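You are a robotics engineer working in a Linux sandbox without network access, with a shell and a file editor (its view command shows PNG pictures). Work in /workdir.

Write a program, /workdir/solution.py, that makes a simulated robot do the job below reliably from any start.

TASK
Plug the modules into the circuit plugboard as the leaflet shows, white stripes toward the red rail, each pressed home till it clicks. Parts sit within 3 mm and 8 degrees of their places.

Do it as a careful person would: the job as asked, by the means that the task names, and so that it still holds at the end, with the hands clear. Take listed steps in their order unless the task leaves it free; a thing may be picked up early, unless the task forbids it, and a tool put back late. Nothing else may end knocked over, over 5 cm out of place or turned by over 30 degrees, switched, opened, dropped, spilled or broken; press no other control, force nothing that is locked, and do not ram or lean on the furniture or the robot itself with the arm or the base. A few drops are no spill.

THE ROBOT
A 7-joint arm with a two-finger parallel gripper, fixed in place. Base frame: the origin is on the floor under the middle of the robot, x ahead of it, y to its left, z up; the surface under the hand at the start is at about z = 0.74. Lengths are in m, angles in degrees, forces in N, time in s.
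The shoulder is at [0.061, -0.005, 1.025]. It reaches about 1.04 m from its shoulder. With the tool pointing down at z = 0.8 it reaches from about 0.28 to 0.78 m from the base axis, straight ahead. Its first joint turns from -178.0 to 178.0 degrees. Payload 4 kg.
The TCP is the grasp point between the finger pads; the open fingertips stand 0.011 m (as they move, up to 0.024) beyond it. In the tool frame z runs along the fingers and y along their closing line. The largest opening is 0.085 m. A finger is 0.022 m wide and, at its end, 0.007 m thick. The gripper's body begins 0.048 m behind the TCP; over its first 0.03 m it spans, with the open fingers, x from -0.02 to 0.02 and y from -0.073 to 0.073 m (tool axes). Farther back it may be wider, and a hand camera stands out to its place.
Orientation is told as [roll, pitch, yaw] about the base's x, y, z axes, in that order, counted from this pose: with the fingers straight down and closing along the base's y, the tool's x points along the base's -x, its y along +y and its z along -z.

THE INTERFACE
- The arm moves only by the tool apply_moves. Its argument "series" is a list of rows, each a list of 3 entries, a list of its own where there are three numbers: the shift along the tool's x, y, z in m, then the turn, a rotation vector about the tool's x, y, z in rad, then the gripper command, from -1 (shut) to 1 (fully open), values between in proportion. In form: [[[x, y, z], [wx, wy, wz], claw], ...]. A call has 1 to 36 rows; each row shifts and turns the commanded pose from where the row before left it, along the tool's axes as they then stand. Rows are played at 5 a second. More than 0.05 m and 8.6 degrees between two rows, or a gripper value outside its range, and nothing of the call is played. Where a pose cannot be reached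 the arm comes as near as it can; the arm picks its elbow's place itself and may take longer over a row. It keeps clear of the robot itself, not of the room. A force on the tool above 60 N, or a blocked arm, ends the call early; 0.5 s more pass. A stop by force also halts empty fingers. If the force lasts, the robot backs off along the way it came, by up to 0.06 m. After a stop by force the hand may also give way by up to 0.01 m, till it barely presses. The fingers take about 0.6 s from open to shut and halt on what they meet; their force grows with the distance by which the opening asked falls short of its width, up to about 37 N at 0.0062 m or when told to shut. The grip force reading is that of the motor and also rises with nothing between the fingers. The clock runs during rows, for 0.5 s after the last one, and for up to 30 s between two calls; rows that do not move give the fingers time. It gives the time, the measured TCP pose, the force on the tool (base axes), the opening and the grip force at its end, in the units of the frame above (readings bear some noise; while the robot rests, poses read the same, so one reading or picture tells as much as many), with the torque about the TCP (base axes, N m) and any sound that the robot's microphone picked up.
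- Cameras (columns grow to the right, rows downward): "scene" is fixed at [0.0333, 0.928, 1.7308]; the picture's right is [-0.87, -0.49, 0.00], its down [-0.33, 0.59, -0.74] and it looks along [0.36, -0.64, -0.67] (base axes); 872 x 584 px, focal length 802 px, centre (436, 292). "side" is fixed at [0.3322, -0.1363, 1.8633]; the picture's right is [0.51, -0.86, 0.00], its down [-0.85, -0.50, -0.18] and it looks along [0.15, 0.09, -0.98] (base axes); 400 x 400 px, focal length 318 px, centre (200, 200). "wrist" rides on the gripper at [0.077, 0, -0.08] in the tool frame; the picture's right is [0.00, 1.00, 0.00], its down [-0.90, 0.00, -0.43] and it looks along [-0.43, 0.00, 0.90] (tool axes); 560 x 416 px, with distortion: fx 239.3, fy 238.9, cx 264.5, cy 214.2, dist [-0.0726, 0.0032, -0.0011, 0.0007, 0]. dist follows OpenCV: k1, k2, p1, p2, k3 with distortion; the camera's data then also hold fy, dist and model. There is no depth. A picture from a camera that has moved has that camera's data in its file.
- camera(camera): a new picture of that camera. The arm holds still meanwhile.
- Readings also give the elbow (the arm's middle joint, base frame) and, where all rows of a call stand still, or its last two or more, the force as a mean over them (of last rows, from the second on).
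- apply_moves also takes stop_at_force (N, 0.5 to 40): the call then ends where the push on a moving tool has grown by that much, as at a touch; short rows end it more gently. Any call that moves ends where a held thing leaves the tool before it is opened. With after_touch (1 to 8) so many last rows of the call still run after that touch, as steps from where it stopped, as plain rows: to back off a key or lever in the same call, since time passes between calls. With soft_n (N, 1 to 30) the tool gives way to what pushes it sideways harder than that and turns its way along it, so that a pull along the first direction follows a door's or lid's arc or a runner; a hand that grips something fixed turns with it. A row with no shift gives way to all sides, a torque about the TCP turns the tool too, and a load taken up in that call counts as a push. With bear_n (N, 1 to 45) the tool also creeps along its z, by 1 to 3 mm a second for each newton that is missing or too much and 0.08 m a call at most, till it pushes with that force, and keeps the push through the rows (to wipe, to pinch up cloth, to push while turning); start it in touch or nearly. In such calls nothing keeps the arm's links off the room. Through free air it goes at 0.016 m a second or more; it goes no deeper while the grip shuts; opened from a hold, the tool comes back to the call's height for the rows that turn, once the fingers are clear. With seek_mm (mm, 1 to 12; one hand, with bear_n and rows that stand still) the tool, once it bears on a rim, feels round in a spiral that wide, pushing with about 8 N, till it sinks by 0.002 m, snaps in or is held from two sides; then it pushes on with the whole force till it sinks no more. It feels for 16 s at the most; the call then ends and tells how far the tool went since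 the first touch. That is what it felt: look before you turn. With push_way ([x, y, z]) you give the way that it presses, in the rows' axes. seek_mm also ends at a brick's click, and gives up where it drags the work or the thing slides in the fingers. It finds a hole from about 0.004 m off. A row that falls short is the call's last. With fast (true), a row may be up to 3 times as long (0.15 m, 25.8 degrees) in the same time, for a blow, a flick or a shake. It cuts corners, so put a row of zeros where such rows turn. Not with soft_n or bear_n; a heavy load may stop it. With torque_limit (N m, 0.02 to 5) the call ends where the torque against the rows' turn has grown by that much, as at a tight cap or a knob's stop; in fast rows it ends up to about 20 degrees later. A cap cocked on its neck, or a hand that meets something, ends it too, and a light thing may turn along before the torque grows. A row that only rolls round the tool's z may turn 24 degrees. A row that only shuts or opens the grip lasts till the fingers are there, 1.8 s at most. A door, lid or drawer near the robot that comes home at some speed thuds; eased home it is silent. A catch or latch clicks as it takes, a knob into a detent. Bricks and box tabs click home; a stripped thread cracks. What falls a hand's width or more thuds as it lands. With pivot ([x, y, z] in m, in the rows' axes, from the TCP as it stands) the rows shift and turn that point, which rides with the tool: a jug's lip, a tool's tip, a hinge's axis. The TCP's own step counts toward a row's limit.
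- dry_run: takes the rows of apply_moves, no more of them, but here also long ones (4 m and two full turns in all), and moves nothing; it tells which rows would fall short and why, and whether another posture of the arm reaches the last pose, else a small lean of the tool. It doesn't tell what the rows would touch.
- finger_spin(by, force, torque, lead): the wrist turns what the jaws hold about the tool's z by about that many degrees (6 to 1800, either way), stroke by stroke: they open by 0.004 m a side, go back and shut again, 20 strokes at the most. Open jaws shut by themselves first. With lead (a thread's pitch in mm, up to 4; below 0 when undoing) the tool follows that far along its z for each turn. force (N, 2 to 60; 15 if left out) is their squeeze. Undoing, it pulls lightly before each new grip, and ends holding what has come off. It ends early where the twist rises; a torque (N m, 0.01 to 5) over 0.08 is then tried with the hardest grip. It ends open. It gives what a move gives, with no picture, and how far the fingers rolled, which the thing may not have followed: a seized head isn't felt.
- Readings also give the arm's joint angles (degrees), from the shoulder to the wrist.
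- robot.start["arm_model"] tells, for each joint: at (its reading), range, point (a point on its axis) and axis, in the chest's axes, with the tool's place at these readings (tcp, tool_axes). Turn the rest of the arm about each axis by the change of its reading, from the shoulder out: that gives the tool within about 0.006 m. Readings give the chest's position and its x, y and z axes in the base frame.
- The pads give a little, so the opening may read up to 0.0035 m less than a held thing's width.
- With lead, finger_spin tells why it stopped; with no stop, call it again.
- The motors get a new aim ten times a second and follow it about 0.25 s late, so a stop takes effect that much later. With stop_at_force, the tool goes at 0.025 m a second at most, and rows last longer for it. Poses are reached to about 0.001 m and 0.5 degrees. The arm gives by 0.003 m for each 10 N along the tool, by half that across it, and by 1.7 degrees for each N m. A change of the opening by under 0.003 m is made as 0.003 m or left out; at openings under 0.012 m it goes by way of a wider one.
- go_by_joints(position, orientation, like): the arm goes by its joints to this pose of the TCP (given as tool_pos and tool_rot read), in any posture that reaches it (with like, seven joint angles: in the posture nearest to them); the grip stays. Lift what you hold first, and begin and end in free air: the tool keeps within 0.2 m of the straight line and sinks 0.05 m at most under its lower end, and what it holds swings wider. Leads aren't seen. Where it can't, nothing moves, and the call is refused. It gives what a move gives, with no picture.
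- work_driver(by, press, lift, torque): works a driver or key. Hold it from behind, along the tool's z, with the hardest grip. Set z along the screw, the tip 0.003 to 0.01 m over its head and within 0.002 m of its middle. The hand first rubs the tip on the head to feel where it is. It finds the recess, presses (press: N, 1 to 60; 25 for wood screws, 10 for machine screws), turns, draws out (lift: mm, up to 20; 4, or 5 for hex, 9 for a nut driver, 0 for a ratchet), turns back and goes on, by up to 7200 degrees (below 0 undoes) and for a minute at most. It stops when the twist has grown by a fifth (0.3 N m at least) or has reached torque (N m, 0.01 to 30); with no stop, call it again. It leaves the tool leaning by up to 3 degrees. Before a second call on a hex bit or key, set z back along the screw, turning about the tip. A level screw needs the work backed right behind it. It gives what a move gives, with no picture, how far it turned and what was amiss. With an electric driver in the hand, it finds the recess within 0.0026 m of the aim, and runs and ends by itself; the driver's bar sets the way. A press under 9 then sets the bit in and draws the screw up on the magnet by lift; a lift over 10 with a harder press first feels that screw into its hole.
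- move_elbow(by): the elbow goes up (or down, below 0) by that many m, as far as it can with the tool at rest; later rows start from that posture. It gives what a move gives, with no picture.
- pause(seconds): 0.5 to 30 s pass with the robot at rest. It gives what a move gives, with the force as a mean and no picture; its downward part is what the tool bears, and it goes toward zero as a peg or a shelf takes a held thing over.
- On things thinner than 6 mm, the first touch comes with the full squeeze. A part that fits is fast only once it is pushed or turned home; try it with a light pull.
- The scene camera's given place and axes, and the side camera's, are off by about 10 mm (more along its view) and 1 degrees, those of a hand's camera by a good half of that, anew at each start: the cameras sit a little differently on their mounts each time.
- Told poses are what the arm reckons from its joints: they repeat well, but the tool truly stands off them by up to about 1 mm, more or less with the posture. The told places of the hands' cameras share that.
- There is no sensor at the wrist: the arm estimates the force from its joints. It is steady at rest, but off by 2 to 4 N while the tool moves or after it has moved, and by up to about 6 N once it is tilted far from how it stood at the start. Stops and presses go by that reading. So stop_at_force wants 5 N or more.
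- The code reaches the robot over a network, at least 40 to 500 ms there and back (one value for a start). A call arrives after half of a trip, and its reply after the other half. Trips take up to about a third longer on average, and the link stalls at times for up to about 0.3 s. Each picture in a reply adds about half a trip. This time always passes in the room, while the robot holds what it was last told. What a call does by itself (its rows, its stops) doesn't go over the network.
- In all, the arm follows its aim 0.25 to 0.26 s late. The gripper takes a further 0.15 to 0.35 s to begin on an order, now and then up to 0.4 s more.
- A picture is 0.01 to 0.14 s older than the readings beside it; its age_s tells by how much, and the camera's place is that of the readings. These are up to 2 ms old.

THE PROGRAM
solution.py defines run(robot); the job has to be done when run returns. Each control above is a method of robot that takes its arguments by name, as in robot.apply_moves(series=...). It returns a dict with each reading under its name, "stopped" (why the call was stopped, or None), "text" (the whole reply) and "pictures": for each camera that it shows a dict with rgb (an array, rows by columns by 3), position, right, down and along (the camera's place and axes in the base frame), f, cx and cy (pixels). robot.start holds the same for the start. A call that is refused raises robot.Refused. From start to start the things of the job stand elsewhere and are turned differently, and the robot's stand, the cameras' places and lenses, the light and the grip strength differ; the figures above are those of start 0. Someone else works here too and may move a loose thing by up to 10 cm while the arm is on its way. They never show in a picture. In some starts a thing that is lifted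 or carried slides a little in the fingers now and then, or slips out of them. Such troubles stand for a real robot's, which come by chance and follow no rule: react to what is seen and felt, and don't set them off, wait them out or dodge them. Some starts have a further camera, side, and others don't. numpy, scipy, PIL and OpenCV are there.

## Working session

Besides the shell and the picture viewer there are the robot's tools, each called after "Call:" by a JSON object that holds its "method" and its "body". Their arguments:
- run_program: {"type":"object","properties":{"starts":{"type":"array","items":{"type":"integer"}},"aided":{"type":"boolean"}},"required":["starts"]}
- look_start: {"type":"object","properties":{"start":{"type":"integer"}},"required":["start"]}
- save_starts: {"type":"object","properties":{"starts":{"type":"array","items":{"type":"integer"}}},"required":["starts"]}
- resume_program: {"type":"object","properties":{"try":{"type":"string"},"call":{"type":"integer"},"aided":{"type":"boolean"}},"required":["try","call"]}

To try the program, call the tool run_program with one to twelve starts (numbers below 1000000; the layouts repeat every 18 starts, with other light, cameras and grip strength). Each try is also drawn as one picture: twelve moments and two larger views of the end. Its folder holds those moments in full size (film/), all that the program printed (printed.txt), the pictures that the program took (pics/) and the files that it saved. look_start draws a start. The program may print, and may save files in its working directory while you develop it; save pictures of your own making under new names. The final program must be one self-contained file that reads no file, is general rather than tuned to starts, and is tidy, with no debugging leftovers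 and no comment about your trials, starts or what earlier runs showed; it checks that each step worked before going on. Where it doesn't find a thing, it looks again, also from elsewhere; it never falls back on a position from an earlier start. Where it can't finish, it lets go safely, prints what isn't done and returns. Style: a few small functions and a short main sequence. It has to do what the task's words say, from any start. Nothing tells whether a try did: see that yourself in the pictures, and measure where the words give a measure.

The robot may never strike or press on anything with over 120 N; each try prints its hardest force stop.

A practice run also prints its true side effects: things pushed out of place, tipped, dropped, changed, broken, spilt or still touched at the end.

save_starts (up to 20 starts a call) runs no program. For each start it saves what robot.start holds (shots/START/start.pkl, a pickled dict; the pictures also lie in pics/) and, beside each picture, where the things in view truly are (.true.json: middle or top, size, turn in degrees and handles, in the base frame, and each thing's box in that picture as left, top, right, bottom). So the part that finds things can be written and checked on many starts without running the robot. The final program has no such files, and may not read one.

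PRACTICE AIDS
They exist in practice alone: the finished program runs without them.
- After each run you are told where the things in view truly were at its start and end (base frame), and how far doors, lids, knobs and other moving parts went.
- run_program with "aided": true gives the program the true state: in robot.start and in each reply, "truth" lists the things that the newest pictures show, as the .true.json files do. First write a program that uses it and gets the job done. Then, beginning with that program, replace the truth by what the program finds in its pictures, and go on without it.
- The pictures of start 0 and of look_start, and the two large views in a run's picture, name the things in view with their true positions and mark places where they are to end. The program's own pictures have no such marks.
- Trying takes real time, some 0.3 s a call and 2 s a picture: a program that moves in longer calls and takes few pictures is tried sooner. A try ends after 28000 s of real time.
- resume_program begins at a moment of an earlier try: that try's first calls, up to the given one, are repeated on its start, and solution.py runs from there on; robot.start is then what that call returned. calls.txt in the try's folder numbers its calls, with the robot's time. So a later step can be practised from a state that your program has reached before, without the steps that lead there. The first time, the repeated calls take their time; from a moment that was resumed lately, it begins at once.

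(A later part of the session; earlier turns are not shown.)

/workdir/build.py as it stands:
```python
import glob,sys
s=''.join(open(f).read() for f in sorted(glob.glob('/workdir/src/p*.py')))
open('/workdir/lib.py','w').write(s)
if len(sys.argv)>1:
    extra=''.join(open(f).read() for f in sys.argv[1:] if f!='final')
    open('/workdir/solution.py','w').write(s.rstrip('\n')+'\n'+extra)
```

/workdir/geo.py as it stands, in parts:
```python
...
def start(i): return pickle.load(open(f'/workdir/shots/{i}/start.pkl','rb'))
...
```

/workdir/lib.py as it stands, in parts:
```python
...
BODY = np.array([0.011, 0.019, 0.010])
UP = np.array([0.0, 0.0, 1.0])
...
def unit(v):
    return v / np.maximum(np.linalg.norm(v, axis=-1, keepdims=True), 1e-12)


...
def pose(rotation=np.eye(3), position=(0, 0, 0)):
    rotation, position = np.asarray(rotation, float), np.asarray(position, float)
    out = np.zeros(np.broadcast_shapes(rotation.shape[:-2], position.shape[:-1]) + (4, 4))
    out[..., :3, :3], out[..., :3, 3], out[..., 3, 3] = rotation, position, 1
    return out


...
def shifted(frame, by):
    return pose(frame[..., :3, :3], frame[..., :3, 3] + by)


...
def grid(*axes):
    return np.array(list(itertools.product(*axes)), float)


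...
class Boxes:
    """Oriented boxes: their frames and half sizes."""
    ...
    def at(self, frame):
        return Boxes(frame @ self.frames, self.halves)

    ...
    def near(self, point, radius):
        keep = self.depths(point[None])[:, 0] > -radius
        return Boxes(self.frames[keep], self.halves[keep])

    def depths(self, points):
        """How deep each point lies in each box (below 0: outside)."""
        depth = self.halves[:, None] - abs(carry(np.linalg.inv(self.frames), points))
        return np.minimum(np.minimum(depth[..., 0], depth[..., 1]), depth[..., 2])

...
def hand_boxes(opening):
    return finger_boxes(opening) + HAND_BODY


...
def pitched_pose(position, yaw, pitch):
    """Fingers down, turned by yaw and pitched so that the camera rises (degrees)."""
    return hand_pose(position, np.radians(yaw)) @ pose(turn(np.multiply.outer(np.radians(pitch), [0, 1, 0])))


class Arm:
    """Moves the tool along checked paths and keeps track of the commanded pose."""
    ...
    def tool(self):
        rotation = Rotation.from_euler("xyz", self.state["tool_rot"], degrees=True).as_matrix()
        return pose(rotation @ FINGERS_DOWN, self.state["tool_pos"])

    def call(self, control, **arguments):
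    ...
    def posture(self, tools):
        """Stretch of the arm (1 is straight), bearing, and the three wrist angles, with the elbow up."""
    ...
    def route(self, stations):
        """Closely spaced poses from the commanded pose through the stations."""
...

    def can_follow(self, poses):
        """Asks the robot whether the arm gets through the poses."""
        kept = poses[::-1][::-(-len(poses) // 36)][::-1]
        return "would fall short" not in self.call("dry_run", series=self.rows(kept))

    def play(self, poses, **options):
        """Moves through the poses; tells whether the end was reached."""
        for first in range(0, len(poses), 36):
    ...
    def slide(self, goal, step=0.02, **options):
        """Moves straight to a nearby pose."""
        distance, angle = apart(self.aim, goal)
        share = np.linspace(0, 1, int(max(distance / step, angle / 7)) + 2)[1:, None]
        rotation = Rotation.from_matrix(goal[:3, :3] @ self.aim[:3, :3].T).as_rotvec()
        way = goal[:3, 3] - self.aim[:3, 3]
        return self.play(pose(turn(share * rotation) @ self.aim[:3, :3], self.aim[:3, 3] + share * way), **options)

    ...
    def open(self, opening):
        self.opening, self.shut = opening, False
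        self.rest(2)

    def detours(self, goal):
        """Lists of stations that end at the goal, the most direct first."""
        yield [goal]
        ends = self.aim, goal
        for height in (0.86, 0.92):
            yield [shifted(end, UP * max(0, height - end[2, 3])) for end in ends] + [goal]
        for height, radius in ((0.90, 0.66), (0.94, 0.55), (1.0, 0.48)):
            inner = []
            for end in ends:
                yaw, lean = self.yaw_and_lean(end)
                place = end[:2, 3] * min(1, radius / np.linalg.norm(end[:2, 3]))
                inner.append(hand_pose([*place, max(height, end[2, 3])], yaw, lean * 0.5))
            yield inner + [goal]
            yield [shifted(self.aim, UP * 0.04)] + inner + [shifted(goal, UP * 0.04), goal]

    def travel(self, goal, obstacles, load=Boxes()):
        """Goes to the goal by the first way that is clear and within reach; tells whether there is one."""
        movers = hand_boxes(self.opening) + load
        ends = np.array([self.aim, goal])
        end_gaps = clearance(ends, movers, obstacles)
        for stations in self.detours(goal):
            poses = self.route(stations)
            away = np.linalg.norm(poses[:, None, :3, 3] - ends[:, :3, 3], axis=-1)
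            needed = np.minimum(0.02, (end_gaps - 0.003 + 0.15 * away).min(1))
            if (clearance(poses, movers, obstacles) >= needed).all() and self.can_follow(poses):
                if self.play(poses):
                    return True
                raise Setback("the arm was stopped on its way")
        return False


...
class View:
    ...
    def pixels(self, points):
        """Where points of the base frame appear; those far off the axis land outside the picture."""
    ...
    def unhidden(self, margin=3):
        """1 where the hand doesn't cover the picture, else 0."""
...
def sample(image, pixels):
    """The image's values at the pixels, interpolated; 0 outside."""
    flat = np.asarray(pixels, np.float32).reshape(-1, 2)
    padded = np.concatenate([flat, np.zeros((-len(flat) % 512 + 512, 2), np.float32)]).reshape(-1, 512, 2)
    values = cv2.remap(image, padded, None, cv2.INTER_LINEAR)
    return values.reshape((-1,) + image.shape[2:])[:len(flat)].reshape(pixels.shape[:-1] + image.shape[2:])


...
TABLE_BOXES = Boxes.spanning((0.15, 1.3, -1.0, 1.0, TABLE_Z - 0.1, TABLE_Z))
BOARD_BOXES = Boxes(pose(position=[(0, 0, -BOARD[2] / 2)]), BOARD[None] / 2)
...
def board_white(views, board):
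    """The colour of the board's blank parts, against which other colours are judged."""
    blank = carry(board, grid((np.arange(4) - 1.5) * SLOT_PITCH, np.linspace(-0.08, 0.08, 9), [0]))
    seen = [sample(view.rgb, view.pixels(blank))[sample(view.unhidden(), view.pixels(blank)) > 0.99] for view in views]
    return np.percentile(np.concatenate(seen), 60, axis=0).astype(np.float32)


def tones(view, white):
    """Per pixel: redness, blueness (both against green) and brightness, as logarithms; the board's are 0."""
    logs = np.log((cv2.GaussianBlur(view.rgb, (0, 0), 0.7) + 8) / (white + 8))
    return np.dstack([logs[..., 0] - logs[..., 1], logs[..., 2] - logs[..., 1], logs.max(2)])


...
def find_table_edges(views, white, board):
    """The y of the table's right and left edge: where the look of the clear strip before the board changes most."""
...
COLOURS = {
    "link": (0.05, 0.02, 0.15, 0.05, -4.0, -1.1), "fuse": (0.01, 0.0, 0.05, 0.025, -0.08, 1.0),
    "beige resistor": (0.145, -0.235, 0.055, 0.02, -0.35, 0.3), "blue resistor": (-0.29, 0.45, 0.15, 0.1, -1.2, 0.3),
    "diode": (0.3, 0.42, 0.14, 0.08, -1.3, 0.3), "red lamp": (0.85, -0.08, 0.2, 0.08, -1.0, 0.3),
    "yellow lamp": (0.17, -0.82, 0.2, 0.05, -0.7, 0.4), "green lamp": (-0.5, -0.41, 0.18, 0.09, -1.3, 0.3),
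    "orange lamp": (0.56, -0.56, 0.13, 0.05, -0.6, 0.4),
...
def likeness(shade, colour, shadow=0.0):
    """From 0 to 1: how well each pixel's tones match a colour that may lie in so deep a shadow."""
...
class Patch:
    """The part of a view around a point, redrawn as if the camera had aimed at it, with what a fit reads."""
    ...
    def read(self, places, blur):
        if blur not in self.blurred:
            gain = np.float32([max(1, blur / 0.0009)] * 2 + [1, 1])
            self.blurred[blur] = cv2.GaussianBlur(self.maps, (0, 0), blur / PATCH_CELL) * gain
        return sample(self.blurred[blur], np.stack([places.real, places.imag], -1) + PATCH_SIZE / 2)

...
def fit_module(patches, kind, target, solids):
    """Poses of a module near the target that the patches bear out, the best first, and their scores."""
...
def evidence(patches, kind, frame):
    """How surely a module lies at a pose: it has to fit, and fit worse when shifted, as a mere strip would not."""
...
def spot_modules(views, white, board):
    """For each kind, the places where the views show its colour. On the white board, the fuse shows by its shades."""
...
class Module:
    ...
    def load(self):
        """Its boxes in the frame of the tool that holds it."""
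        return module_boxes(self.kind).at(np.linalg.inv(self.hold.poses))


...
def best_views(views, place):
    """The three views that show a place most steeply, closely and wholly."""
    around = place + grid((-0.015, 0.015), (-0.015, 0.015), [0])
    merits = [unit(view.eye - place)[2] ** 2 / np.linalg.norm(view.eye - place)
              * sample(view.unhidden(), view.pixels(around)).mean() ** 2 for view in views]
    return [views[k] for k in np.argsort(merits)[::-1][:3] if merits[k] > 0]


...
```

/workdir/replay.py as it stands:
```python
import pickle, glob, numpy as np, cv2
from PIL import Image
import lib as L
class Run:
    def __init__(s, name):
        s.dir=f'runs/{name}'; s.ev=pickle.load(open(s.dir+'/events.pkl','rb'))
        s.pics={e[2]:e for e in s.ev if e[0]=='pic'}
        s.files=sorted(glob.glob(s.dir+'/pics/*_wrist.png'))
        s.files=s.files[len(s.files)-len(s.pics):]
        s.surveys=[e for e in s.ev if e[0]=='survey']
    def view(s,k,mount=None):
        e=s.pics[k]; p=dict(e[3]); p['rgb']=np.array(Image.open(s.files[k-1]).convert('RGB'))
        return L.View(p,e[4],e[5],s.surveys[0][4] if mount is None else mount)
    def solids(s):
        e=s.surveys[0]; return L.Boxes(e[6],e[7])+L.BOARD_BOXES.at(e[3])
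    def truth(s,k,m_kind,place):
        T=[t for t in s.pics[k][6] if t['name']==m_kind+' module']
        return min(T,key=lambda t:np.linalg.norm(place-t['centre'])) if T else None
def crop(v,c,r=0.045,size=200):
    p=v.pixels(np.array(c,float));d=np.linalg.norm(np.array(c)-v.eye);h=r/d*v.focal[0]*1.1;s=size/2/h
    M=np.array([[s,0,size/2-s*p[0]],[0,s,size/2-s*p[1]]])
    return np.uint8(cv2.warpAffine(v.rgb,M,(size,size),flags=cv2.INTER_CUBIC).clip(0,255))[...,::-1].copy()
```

```bash
cd /workdir && for s in 19 35; do echo "## $s"; grep -n -B7 -A6 -E "SETBACK" runs/015_start$s/log.txt | cut -c1-250; done
```

```text
## 19
201-take call 379 w0.038 flaw 0.5 L10 at [ 0.3739 -0.2161  0.7693]
202-    383 t616 7 {'stop_at_force': 8} [ 0.3736 -0.2161  0.7693] F [-1.7, -0.5, -0.4] gap 0.0515 0.0   
203-    384 t618 2 {} [ 0.3735 -0.216   0.7696] F [-1.2, -0.7, -0.5] gap 0.0381 38.5   
204-    385 t620 5 {} [ 0.3739 -0.216   0.8046] F [-0.3, -0.2, -1.9] gap 0.0381 38.8   
205-take calls 379-385 pics 91-91 cpu 0.1 ev [77]
206-put call 385 goal [0.38   0.0082 0.751 ] tilt 90 L10 tool [0.38   0.0114 0.769 ] cost 11.8
207-    387 t623 13 {} [ 0.3776 -0.0543  0.8042] F [0.0, -1.4, -2.3] gap 0.0 2.7 stopped in row 9: the held thing left the tool; the commanded pose is now the measured one  
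208:  SETBACK in put call 387 pic 91: the arm was stopped on its way []
209-free_hand call 387 FREE HAND
210-    388 t624 2 {} [ 0.3773 -0.054   0.8392] F [0.6, -2.4, -1.2] gap 0.0 27.4   
211-    389 t625 2 {} [ 0.3774 -0.0539  0.8391] F [0.8, -2.2, -1.3] gap 0.0525 0.1   
212-survey calls 390-420 pics 92-101 cpu 16.8 board [ 0.6131 -0.0417  0.7704] -91.0 mount [0.001 0.004 0.001] boxes 21 holes 12 modules 5/5
213-plug_in call 420 ======== step 10 beige resistor t=651
214-measure calls 420-426 pics 102-103 cpu 0.9 beige resistor [ 0.441  -0.0007  0.7513] yaw -86 tilt 90 ERR [0.  0.3 0.3] -74 0 ev [98, 103] off slot [-171.    98.9  -29. ]
215-take call 426 w0.038 flaw 1.3 L30 at [ 0.4328 -0.0118  0.7691]
216:  SETBACK in take call 429 pic 104: the beige resistor has moved [-26]
217-free_hand call 429 FREE HAND
218-    430 t681 2 {} [ 0.4325 -0.0125  0.8382] F [1.2, 1.9, -2.9] gap 0.0525 0.0   
219-survey calls 430-460 pics 105-114 cpu 17.8 board [ 0.613  -0.0417  0.7704] -91.0 mount [0.001 0.004 0.001] boxes 21 holes 12 modules 5/5
220-plug_in call 460 ======== step 10 beige resistor t=705
221-measure calls 460-466 pics 115-116 cpu 0.9 beige resistor [0.341  0.0076 0.7516] yaw 151 tilt 90 ERR [-0.   0.6  0.6] -82 0 ev [97, 99] off slot [-271.1  107.3  -28.8]
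222-take call 466 w0.038 flaw 0.5 L10 at [0.3426 0.0103 0.7696]
223-    470 t736 8 {'stop_at_force': 8} [0.343  0.0107 0.7696] F [-0.9, 0.7, 0.3] gap 0.0525 0.0   
224-    471 t738 2 {} [0.3429 0.0104 0.7694] F [-1.2, 1.3, 0.2] gap 0.0381 38.9   
225-    472 t740 5 {} [0.3423 0.0103 0.8047] F [-1.0, 1.0, -1.8] gap 0.0381 38.4   
226-take calls 466-472 pics 117-117 cpu 0.0 ev [87]
227-put call 472 goal [0.38   0.0083 0.751 ] tilt 90 L10 tool [0.38   0.0115 0.769 ] cost 11.8
228-    474 t741 7 {} [0.3654 0.0107 0.8044] F [-0.1, 0.7, -0.3] gap 0.0269 0.0 stopped in row 4: the held thing left the tool; the commanded pose is now the measured one  
229:  SETBACK in put call 474 pic 117: the arm was stopped on its way []
230-free_hand call 474 FREE HAND
231-    475 t742 2 {} [0.3656 0.0111 0.8396] F [0.2, -1.0, -3.1] gap 0.0 31.4   
232-    476 t744 2 {} [0.3657 0.0111 0.8396] F [0.6, -0.7, -3.3] gap 0.0515 0.1   
233-survey calls 477-507 pics 118-127 cpu 17.1 board [ 0.6132 -0.0418  0.7704] -91.1 mount [0.001 0.004 0.001] boxes 21 holes 12 modules 5/5
234-plug_in call 507 ======== step 10 beige resistor t=769
235-measure calls 507-513 pics 128-129 cpu 0.9 beige resistor [ 0.3314 -0.016   0.7534] yaw 62 tilt 159 ERR [0.6 0.5 0.1] 0 0 ev [93, 103] off slot [-280.8   83.8  -26.9]
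## 35
74-measure calls 161-167 pics 41-42 cpu 0.9 blue resistor [0.6913 0.1252 0.779 ] yaw -91 tilt 0 ERR [ 0.3  0.2 -1. ] -1 0 ev [100, 113] off slot [ 0.1  0.  -0.7]
75-plug_in call 167 ======== step 5 link t=311
76-measure calls 167-173 pics 43-44 cpu 0.8 link [ 0.645  -0.1855  0.7705] yaw 90 tilt 0 ERR [ 0.  -0.5  0. ] -0 0 ev [104, 104] off slot [-104.2 -310.7   -9.2]
77-take call 173 w0.022 flaw 0.4 L0 at [ 0.645  -0.1855  0.7901]
78-    177 t325 8 {'stop_at_force': 8} [ 0.6456 -0.185   0.7906] F [-1.0, -1.2, 0.9] gap 0.0355 0.1   
79-    178 t327 2 {} [ 0.6457 -0.185   0.7908] F [-0.9, -0.9, 1.4] gap 0.0218 42.9   
80-    179 t329 5 {} [ 0.6455 -0.1854  0.8254] F [-2.1, 0.8, -0.6] gap 0.0 34.4 stopped in row 5: the held thing left the tool; the commanded pose is now the measured one  
81:  SETBACK in take call 179 pic 45: the link didn't come up [74]
82-free_hand call 179 FREE HAND
83-    180 t330 2 {} [ 0.6459 -0.1853  0.861 ] F [0.0, -1.8, 0.4] gap 0.0 34.7   
84-    181 t332 2 {} [ 0.6458 -0.1855  0.8608] F [-0.1, -2.0, 0.5] gap 0.0359 0.1   
85-survey calls 182-212 pics 46-55 cpu 20.6 board [0.6914 0.067  0.7697] -90.0 mount [-0.0023  0.0011  0.0104] boxes 21 holes 11 modules 10/10
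86-plug_in call 212 ======== step 5 link t=365
87-measure calls 212-218 pics 56-57 cpu 0.9 link [ 0.6449 -0.1859  0.7702] yaw -90 tilt 0 ERR [-0.1 -0.9 -0.3] -0 0 ev [105, 104] off slot [-104.5 -310.9   -9.5]
--
244-take call 480 w0.038 flaw 1.9 L50 at [0.4411 0.0512 0.7682]
245-    484 t908 7 {'stop_at_force': 8} [0.4412 0.0512 0.7684] F [1.5, 0.3, -0.7] gap 0.0514 0.1   
246-    485 t910 2 {} [0.4412 0.0512 0.7688] F [1.5, 0.5, -0.7] gap 0.0381 42.9   
247-    486 t912 5 {} [0.4409 0.0509 0.8036] F [1.8, 0.1, 0.0] gap 0.0381 42.5   
248-take calls 480-486 pics 114-114 cpu 0.1 ev [72]
249-put call 486 goal [0.7495 0.0084 0.7797] tilt 0 L40 tool [ 0.7494 -0.0095  0.7964] cost 8.7
250-    488 t914 31 {} [0.4873 0.0422 0.8602] F [2.3, -0.1, -0.1] gap 0.0 31.4 stopped in row 7: the held thing left the tool; the commanded pose is now the measured one thud 
251:  SETBACK in put call 488 pic 114: the arm was stopped on its way []
252-free_hand call 488 FREE HAND
253-    489 t916 2 {} [0.4867 0.0417 0.8953] F [1.1, -0.7, 0.3] gap 0.0 31.1   
254-    490 t918 2 {} [0.4867 0.0419 0.8949] F [0.9, -0.9, 0.2] gap 0.0525 0.1   
255-survey calls 491-521 pics 115-124 cpu 14.9 board [0.6917 0.0666 0.7697] -90.2 mount [-0.0023  0.0011  0.0104] boxes 21 holes 13 modules 4/4
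256-plug_in call 521 ======== step 11 link t=953
257-measure calls 521-527 pics 125-126 cpu 0.9 link [0.4968 0.0556 0.7578] yaw 168 tilt 90 ERR [-0.3  0.2 -1.1] -0 0 ev [95, 99] off slot [-252.7   47.2  -21.8]
--
260-    532 t990 2 {} [0.5006 0.0735 0.7695] F [-2.7, 1.8, 1.7] gap 0.0218 42.6   
261-    533 t992 5 {} [0.5008 0.0735 0.8049] F [-2.3, 0.5, -0.4] gap 0.0218 43.2   
262-take calls 527-533 pics 127-127 cpu 0.1 ev [51]
263-put call 533 goal [ 0.6454 -0.3158  0.771 ] tilt 0 L40 tool [ 0.6338 -0.3157  0.7895] cost 10.5
264-    535 t998 21 {} [ 0.6347 -0.3164  0.8241] F [-1.3, -0.9, -1.2] gap 0.0218 43.3   
265-measure_in_hand calls 535-536 pics 128-128 cpu 0.1 slid [-0.2 -0.   3.7] 10.0 board moved [0. 0. 0.] [ 0.6489 -0.3164  0.8029] yaw 90 tilt 10 ERR [ 1.9 -0.4 -3.5] -0 10
266-    538 t1002 36 {} [ 0.6198 -0.1755  0.8606] F [-0.5, 1.3, -1.4] gap 0.0 34.5 stopped in row 12: the held thing left the tool; the commanded pose is now the measured one  
267:  SETBACK in put call 538 pic 128: the arm was stopped on its way []
268-free_hand call 538 FREE HAND
269-    539 t1003 2 {} [ 0.6198 -0.1755  0.8954] F [-2.3, -0.8, -0.5] gap 0.0 34.9   
270-    540 t1005 2 {} [ 0.6195 -0.1756  0.8955] F [-2.2, -0.3, -0.1] gap 0.0359 0.1   
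271-survey calls 541-571 pics 129-138 cpu 15.9 board [0.6914 0.0669 0.7697] -90.0 mount [-0.0023  0.0011  0.0104] boxes 21 holes 12 modules 4/4
272-plug_in call 571 ======== step 11 link t=1042
273-measure calls 571-577 pics 139-140 cpu 0.9 link [ 0.6513 -0.1884  0.7789] yaw -18 tilt 90 ERR [ 0.1 -1.1 -1.1] -1 0 ev [82, 89] off slot [ -98.1 -197.3   -0.8]
```

```bash
cd /workdir && cat > t40.py <<'EOF'
from replay import *
np.set_printoptions(suppress=True, precision=3, linewidth=200)
r=Run('015_start20')
for s in r.surveys: print(s[1],s[2],s[3][:3,3],[(k,f[:3,3].round(3).tolist()) for k,f in s[9] if 'beige' in k])
ims=[]
for s in r.surveys:
    ks=range(s[2]-9,s[2]+1); views=[r.view(k) for k in ks]
    T=[t for k in ks for t in r.pics[k][6] if t['name'].startswith('beige') and t['centre'][1]<-0.35]
    print(T[0])
    c=np.array(T[0]['centre'])
    edges=L.find_table_edges(views,s[5],s[3]); print('edges',edges)
    sp=L.spot_modules(views,s[5],s[3])['beige resistor']
    d=[np.linalg.norm((p-c)[:2]) for p in sp]; print(len(sp),np.argmin(d),min(d),sp[np.argmin(d)])
    bv=L.best_views(views,c); row=[crop(v,c,0.06,220) for v in bv]
    while len(row)<3: row.append(np.zeros_like(row[0]))
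    ims.append(np.hstack(row))
    sol=L.Boxes(s[6],s[7])+L.BOARD_BOXES.at(s[3]); print('depth',sol.depths(c[None]).max())
    p=sp[np.argmin(d)]
    pat=[L.Patch(v,p,'beige resistor',s[5],sol.near(p,0.15)) for v in L.best_views(views,p)]
    f,sc=L.fit_module(pat,'beige resistor',p,sol); print(f[0][:3,3],sc,L.evidence(pat,'beige resistor',f[0]))
cv2.imwrite('v/a.png',np.vstack(ims))
EOF
python3 t40.py
```

```text
45 15 [0.683 0.024 0.77 ] [('beige resistor', [0.65, 0.417, 0.772])]
369 91 [0.682 0.024 0.77 ] [('beige resistor', [0.858, -0.406, 0.774])]
409 104 [0.682 0.024 0.77 ] [('beige resistor', [0.436, -0.419, 0.752])]
{'name': 'beige resistor module', 'centre': [0.442, -0.42, 0.751], 'size': [0.022, 0.038, 0.038], 'yaw': 169.0, 'tilt': 90, 'foot_top_z': [0.74, 0.762]}
edges [np.float64(-0.5739999999999998), np.float64(0.6160000000000012)]
188 58 0.012165525060596696 [ 0.44  -0.408  0.752]
depth -0.011000000000000065
[ 0.436 -0.419  0.751] [291.732 210.747 205.088 193.328] 42.84869814089114
{'name': 'beige resistor module', 'centre': [0.442, -0.42, 0.751], 'size': [0.022, 0.038, 0.038], 'yaw': 169.0, 'tilt': 90, 'foot_top_z': [0.74, 0.762]}
edges [np.float64(-0.5739999999999998), np.float64(0.6160000000000012)]
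206 40 0.01000000000000013 [ 0.436 -0.412  0.752]
depth -0.011000000000000065
[ 0.437 -0.419  0.752] [221.594 196.123 169.777 159.098] 32.40892503733544
{'name': 'beige resistor module', 'centre': [0.442, -0.42, 0.751], 'size': [0.022, 0.038, 0.038], 'yaw': 169.0, 'tilt': 90, 'foot_top_z': [0.74, 0.762]}
edges [np.float64(-0.5739999999999998), np.float64(0.6160000000000012)]
181 53 0.016124515496597408 [ 0.444 -0.404  0.771]
depth -0.011000000000000065
[ 0.436 -0.419  0.752] [306.154 236.011 224.298 210.499] 44.7711710585018
```

View /workdir/v/a.png

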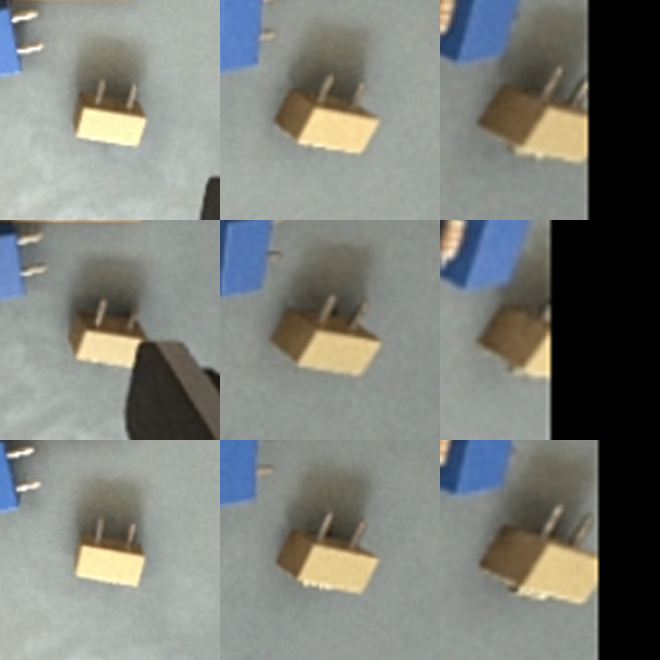

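```bash
cd /workdir && cat > t41.py <<'EOF'
from replay import *
import sys
np.set_printoptions(suppress=True, precision=3, linewidth=200)
# tones of visible faces of measured modules (as fitted), per kind
import glob,collections,pickle
D=collections.defaultdict(list)
for d in sorted(glob.glob('runs/015_start*')):
    if '32' in d: continue
    r=Run(d[5:])
    for e in r.ev:
        if e[0]=='measure':
            _,n,k,kind,F,_,board,mount,white=e[:9]
            for kk in (k,k-1):
                v=r.view(kk,mount); sh=L.tones(v,white)
                for ax in range(3):
                    for sg in (-1,1):
                        nrm=F[:3,ax]*sg; c=F[:3,3]+nrm*L.BODY[ax]
                        if L.unit(v.eye-c)@nrm<0.35 or (ax==2 and sg==1 and False): continue
                        o=[i for i in range(3) if i!=ax]
                        pts=np.array([c+F[:3,o[0]]*a*L.BODY[o[0]]+F[:3,o[1]]*b*L.BODY[o[1]] for a in(-.65,.65) for b in (-.4,0,.4)])
                        px=v.pixels(pts)
                        if L.sample(v.unhidden(),px).min()<0.99: continue
                        D[kind].append([*np.median(L.sample(sh,px),0),nrm[2],int(d[-2:])])
pickle.dump(dict(D),open('cache/facetones.pkl','wb'))
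EOF
python3 t41.py; cat > t42.py <<'EOF'
import pickle,numpy as np,cv2
import lib as L
D=pickle.load(open('cache/facetones.pkl','rb'))
im=np.full((900,1300,3),255,np.uint8)
cols={19:(255,0,0),20:(0,0,255),21:(0,160,0),22:(0,160,160),25:(160,0,160),26:(0,0,0),27:(200,160,0),35:(120,120,120)}
for i,(k,a) in enumerate(D.items()):
    a=np.array(a); c=L.COLOURS[k]; top=a[a[:,3]>0.7]; side=a[a[:,3]<=0.7]
    lk=lambda a,s=0:L.likeness(a[:,:3],c,s)
    print(k,len(top),len(side),'top like pct',np.percentile(lk(top),[2,10,25,50]).round(2),'side',np.percentile(lk(side),[10,25,50]).round(2),'shadow',np.percentile(lk(side,.7),[10,25,50]).round(2))
    for s in cols:
        t=top[top[:,4]==s]
        if k.startswith(('beige','fuse')): print('   ',s,np.median(t[:,:3],0).round(3),t[:,:3].std(0).round(3),np.median(lk(t)).round(2))
EOF
python3 t42.py
```

```text
link 133 69 top like pct [0.02 0.23 0.88 1.  ] side [0.35 0.93 0.99] shadow [0.35 0.93 0.99]
fuse 40 20 top like pct [0.   0.45 0.75 0.96] side [0.03 0.08 0.37] shadow [0.07 0.42 0.78]
    19 [ 0.02  -0.005 -0.035] [0.025 0.037 0.122] 0.97
    20 [ 0.037 -0.03  -0.033] [0.01  0.027 0.098] 0.94
    21 [-0.023 -0.007 -0.002] [0.05  0.021 0.141] 0.41
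    22 [ 0.003  0.017 -0.004] [0.03  0.032 0.091] 0.99
    25 [ 0.022 -0.002 -0.017] [0.01  0.024 0.035] 0.99
    26 [-0.003 -0.039 -0.268] [0.272 0.17  0.364] 0.48
    27 [ 0.028 -0.021 -0.017] [0.012 0.026 0.086] 0.93
    35 [ 0.015  0.02  -0.013] [0.014 0.019 0.141] 0.99
red lamp 35 21 top like pct [0.03 0.25 0.93 0.99] side [0.04 0.64 0.95] shadow [0.04 0.64 0.95]
blue resistor 62 37 top like pct [0.01 0.81 0.96 0.99] side [0.34 0.82 0.99] shadow [0.34 0.82 0.99]
yellow lamp 33 7 top like pct [0.05 0.24 0.94 0.97] side [0.44 0.81 0.95] shadow [0.45 0.81 0.95]
beige resistor 95 51 top like pct [0.01 0.02 0.72 0.94] side [0.01 0.12 0.29] shadow [0.01 0.22 0.94]
    19 [ 0.142 -0.249 -0.095] [0.021 0.03  0.053] 0.98
    20 [ 0.152 -0.247 -0.072] [0.04  0.042 0.112] 0.82
    21 [ 0.162 -0.274 -0.116] [0.029 0.032 0.075] 0.94
    22 [ 0.155 -0.251 -0.1  ] [0.03  0.031 0.084] 0.79
    25 [ 0.16  -0.222 -0.111] [0.01  0.018 0.079] 0.93
    26 [-0.008  0.002 -0.324] [0.1   0.125 0.212] 0.02
    27 [ 0.159 -0.245 -0.046] [0.017 0.021 0.057] 0.99
    35 [ 0.157 -0.248 -0.065] [0.014 0.017 0.084] 1.0
diode 72 42 top like pct [0.03 0.93 0.98 0.99] side [0.57 0.72 0.96] shadow [0.57 0.72 0.96]
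green lamp 69 49 top like pct [0.02 0.07 0.09 0.88] side [0.03 0.09 0.1 ] shadow [0.03 0.09 0.1 ]
orange lamp 32 15 top like pct [0.5  0.76 0.93 0.98] side [0.17 0.24 0.74] shadow [0.17 0.24 0.74]
```

```bash
cd /workdir && cat > t43.py <<'EOF'
from replay import *
np.set_printoptions(suppress=True, precision=3, linewidth=200)
r=Run('015_start20'); s=r.surveys[0]; print('white',s[5])
views=[r.view(k) for k in range(6,16)]
c=np.array([0.436,-0.419,0.762])
for v in views:
    px=v.pixels(c+L.grid((-.003,.003),(-.008,0,.008),[0]))
    if L.sample(v.unhidden(),px).min()<0.9: continue
    t=L.sample(L.tones(v,s[5]),px); print(L.unit(v.eye-c), L.sample(v.rgb,px).mean(0), t.mean(0), L.likeness(t,L.COLOURS['beige resistor']).mean(), 'table',L.sample(v.rgb,v.pixels(c+[[-.04,0,-.022]])), L.sample(L.tones(v,s[5]),v.pixels(c+[[-.04,0,-.022]])))
for k in range(1,16):
    v=r.view(k)
    try: print(k,L.board_white([v],s[3]))
    except Exception as e: pass
EOF
python3 t43.py
```

```text
white [219.105 210.355 187.266]
[0.474 0.188 0.86 ] [253.58  248.76  191.321] [-0.02  -0.141  0.162] 0.01771857 table [[176.523 183.961 179.562]] [[-0.078  0.088 -0.042]]
[0.382 0.616 0.689] [249.724 222.174 158.402] [ 0.073 -0.212  0.124] 0.24052216 table [[162.959 169.447 161.146]] [[-0.074  0.071 -0.145]]
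[0.285 0.809 0.515] [219.438 193.984 137.089] [ 0.078 -0.219 -0.   ] 0.26688573 table [[140.75  146.898 141.266]] [[-0.079  0.076 -0.265]]
1 [213.422 205.007 182.403]
2 [225.165 219.317 194.02 ]
3 [234.301 228.067 204.04 ]
4 [215.9   206.453 182.545]
5 [219.609 208.662 182.406]
6 [254.912 254.725 235.116]
7 [238.583 231.983 204.221]
8 [216.804 210.632 186.431]
9 [220.269 215.862 190.712]
10 [207.    195.547 168.707]
11 [185.54  177.352 155.721]
12 [203.444 197.73  178.362]
13 [223.198 215.647 193.2  ]
14 [221.43  212.75  187.859]
15 [234.925 228.356 202.352]
```

```bash
cd /workdir && cat > t44.py <<'EOF'
from replay import *
np.set_printoptions(suppress=True, precision=1, linewidth=200)
r=Run('015_start26')
class Rb: start=pickle.load(open('shots/8/start.pkl','rb'))
arm=L.Arm(Rb)
T=[r.pics[k][4] for k in range(58,67)]
for a,b in zip(T,T[1:]):
    arm.aim=a; arm.state=dict(arm.state); arm.state['joint angles']=[0]*6+[float(arm.posture(a)[4])]
    P=arm.route([b]); st,be,tw,bend,roll=arm.posture(P)
    print(b[:3,3]*1000,'bend',bend[::2],'twist',tw[::2])
EOF
python3 t44.py
```

```text
[410.5 -82.5 845.4] bend [32.4 33.4 34.4 35.5 36.7] twist [ 0.4  0.2  0.  -0.2 -0.4]
[410.    4.3 803.6] bend [36.9 37.7 38.8 40.4 42.2 44.3 46.5 48.9 51.4 52.7] twist [ -3.9 -10.9 -17.3 -23.2 -28.5 -33.2 -37.3 -40.9 -44.1 -45.5]
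[593.4 403.7 824.2] bend [47.  36.3 26.6 18.7 15.4 19.4 27.8 37.8] twist [ -52.4  -69.9  -94.1 -128.8 -178.7  134.9  108.3   93.7]
[593.5 404.  790.7] bend [38.4] twist [99.3]
[562.9 403.8 837.4] bend [32.2 32.4 48.1 69.7] twist [83.6 40.3 12.7 -0.1]
[500.9 404.  825.9] bend [58.2 39.8 32.4 34.9] twist [ 5.1 23.3 57.5 75.1]
[557.7 499.5 834.9] bend [35.4 53.8] twist [52.2 19.2]
[ 560.1 -310.1  959.7] bend [50.2 44.9 41.7 40.4 41.2 43.8 48.1 53.7 60.3 68.1 77.4] twist [18.5 16.4 13.3  9.5  5.5  2.2 -0.1 -1.2 -1.4 -0.9 -0.1]
```

```bash
cd /workdir && cp -r src src_bak3 && python3 - <<'EOF'
import re
def sub(path, old, new, count=1):
    s=open(path).read()
    assert s.count(old)>=1, (path, old)
    open(path,'w').write(s.replace(old,new,count))

# ---- arm: keep off the straight wrist, and recover from it
sub('src/p2_arm.py','''    def can_follow(self, poses):
        """Asks the robot whether the arm gets through the poses."""
        kept = poses[::-1][::-(-len(poses) // 36)][::-1]
''','''    def can_follow(self, poses):
        """Whether the arm gets through the poses, and without straightening its wrist."""
        _, _, twist, bend, _ = self.posture(poses)
        if (abs(twist) > 125).any() or (bend < 12).any():
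            return False
        kept = poses[::-1][::-(-len(poses) // 36)][::-1]
''')
sub('src/p2_arm.py','''    def detours(self, goal):''','''    def regain_posture(self):
        """Goes up into free air, and there by the joints back to the posture that the paths are planned for."""
        bearing = np.arctan2(self.aim[1, 3], self.aim[0, 3])
        place = (0.45 * np.cos(bearing), 0.45 * np.sin(bearing), 1.05)
        self.slide(shifted(self.aim, UP * 0.04))
        self.slide(pose(self.aim[:3, :3], place), step=0.04)
        if self.tool[2, 3] > 0.96:
            self.call("go_by_joints", position=list(place), orientation=[0, 0, 180],
                      like=[np.degrees(bearing), 15, 0, 90, 0, 75, 0])
            self.aim = self.tool

    def detours(self, goal):''')
sub('src/p2_arm.py','''        movers = hand_boxes(self.opening) + load
''','''        if self.state["joint angles"][5] < 0 or abs(self.state["joint angles"][4]) > 160:
            self.regain_posture()
        movers = hand_boxes(self.opening) + load
''')
EOF
python3 build.py && cat lib.py > solution.py && cat >> solution.py <<'EOF'

def run(robot):
    np.set_printoptions(suppress=True, precision=3, linewidth=200)
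    arm = Arm(robot)
    arm.opening = 0.035
    arm.regain_posture()
    print(arm.state['text'][:600])
    print(arm.tool, [round(float(x),1) for x in arm.posture(arm.tool)])
    print(arm.travel(pitched_pose((0.6, 0.4, 0.84), 90, 0), TABLE_BOXES))
    print(arm.state['text'][:600])
    print(robot.dry_run(series=[[[0,0,0.01],[0,0,0],1]]))
EOF
```

```text
(no output)
```

Call:
{"method": "resume_program", "body": {"try": "015_start26", "call": 265}}

```text
start 26: the program ran to its end; ended at 456 s after 6 calls; force stops 0; side effects: none; picture: runs/017_start26/film.png
truly, at the start (base frame, m): circuit plugboard middle [0.647, 0.023, 0.755], turned -87.0 degrees; fuse module middle [0.604, 0.274, 0.766], turned -89.0 degrees; link module middle [0.614, -0.412, 0.757], turned 91.0 degrees; link module middle [0.598, -0.185, 0.76], turned -90.0 degrees; blue resistor module middle [0.533, 0.338, 0.766], turned -89.0 degrees; red lamp module middle [0.674, 0.275, 0.769], turned -89.0 degrees; diode module middle [0.532, 0.403, 0.766], turned -89.0 degrees; beige resistor module middle [0.481, -0.462, 0.759], turned 168.0 degrees; yellow lamp module middle [0.534, 0.273, 0.769], turned -89.0 degrees; link module middle [0.595, -0.235, 0.765], turned -90.0 degrees; beige resistor module middle [0.596, 0.475, 0.76], turned 91.0 degrees; green lamp module middle [0.782, -0.227, 0.756], turned 0.0 degrees; diode module middle [0.525, -0.365, 0.766], turned -90.0 degrees; blue resistor module middle [0.413, -0.371, 0.751], turned -177.0 degrees; orange lamp module middle [0.603, 0.339, 0.769], turned -89.0 degrees; right module tray middle [0.615, -0.3, 0.75], turned -90.0 degrees
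truly, at the end (base frame, m): circuit plugboard middle [0.647, 0.023, 0.755], turned -87.0 degrees; fuse module middle [0.7, 0.142, 0.775], turned -87.0 degrees; link module middle [0.614, -0.412, 0.757], turned 91.0 degrees; link module middle [0.703, 0.084, 0.774], turned -87.0 degrees; blue resistor module middle [0.645, 0.081, 0.775], turned -87.0 degrees; red lamp module middle [0.587, 0.078, 0.778], turned -87.0 degrees; diode module middle [0.533, 0.403, 0.766], turned -89.0 degrees; beige resistor module middle [0.603, 0.404, 0.766], turned -89.0 degrees; yellow lamp module middle [0.59, 0.02, 0.778], turned -87.0 degrees; link module middle [0.642, 0.139, 0.774], turned -87.0 degrees; beige resistor module middle [0.596, 0.476, 0.76], turned 91.0 degrees; green lamp module middle [0.782, -0.227, 0.756], turned 0.0 degrees; diode module middle [0.525, -0.365, 0.766], turned -90.0 degrees; blue resistor module middle [0.413, -0.371, 0.751], turned -177.0 degrees; orange lamp module middle [0.603, 0.339, 0.769], turned -89.0 degrees; left module tray middle [0.623, 0.34, 0.75], turned -89.0 degrees
time_s: 452.1
tool_pos: [0.335, 0.3004, 1.0503]
tool_rot: [-0.2, 0.0, 179.8]
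ft_force: [0.6, 2.9, 0.7]
ft_torque: [-0.45, 0.21, -0.05]
finger_gap: 0.0356
grip_force: 0.0
joint angles: [58.9, 13.8, 15.0, 90.0, -3.8, 76.5, -43.5]
elbow: [0.1179, 0.084, 1.4332]
chest position: [-0.0, -0.0, 1.0249]
chest axes: [[1.0, 0.0, 0.0], [0.0, 1.0, 0.0], [0.0, 0.0, 1.0]]
[[ 1.    -0.003  0.     0.335]
 [-0.003 -1.     0.003  0.3  ]
 [ 0.    -0.003 -1.     1.05 ]
 [ 0.     0.     0.     1.   ]] [0.7, 47.4, -0.1, 76.3, -47.6]
True
time_s: 455.9
tool_pos: [0.5995, 0.4006, 0.8393]
tool_rot: [0.1, 0.0, 90.1]
ft_force: [-0.1, 4.2, -0.7]
ft_torque: [-0.67, 0.04, -0.04]
finger_gap: 0.0356
grip_force: 0.0
joint angles: [46.5, 62.6, 31.6, 44.5, -28.4, 78.4, -114.4]
elbow: [0.3231, 0.2682, 1.215]
joints allow a turn about the tool's z of: [70.0, -310.0]
chest position: [-0.0, -0.0, 1.0249]
chest axes: [[1.0, 0.0, 0.0], [0.0, 1.0, 0.0], [0.0, 0.0, 1.0]]
{'stopped': None, 'text': 'every row is in reach', 'every row is in reach': '', 'pictures': {}}
```

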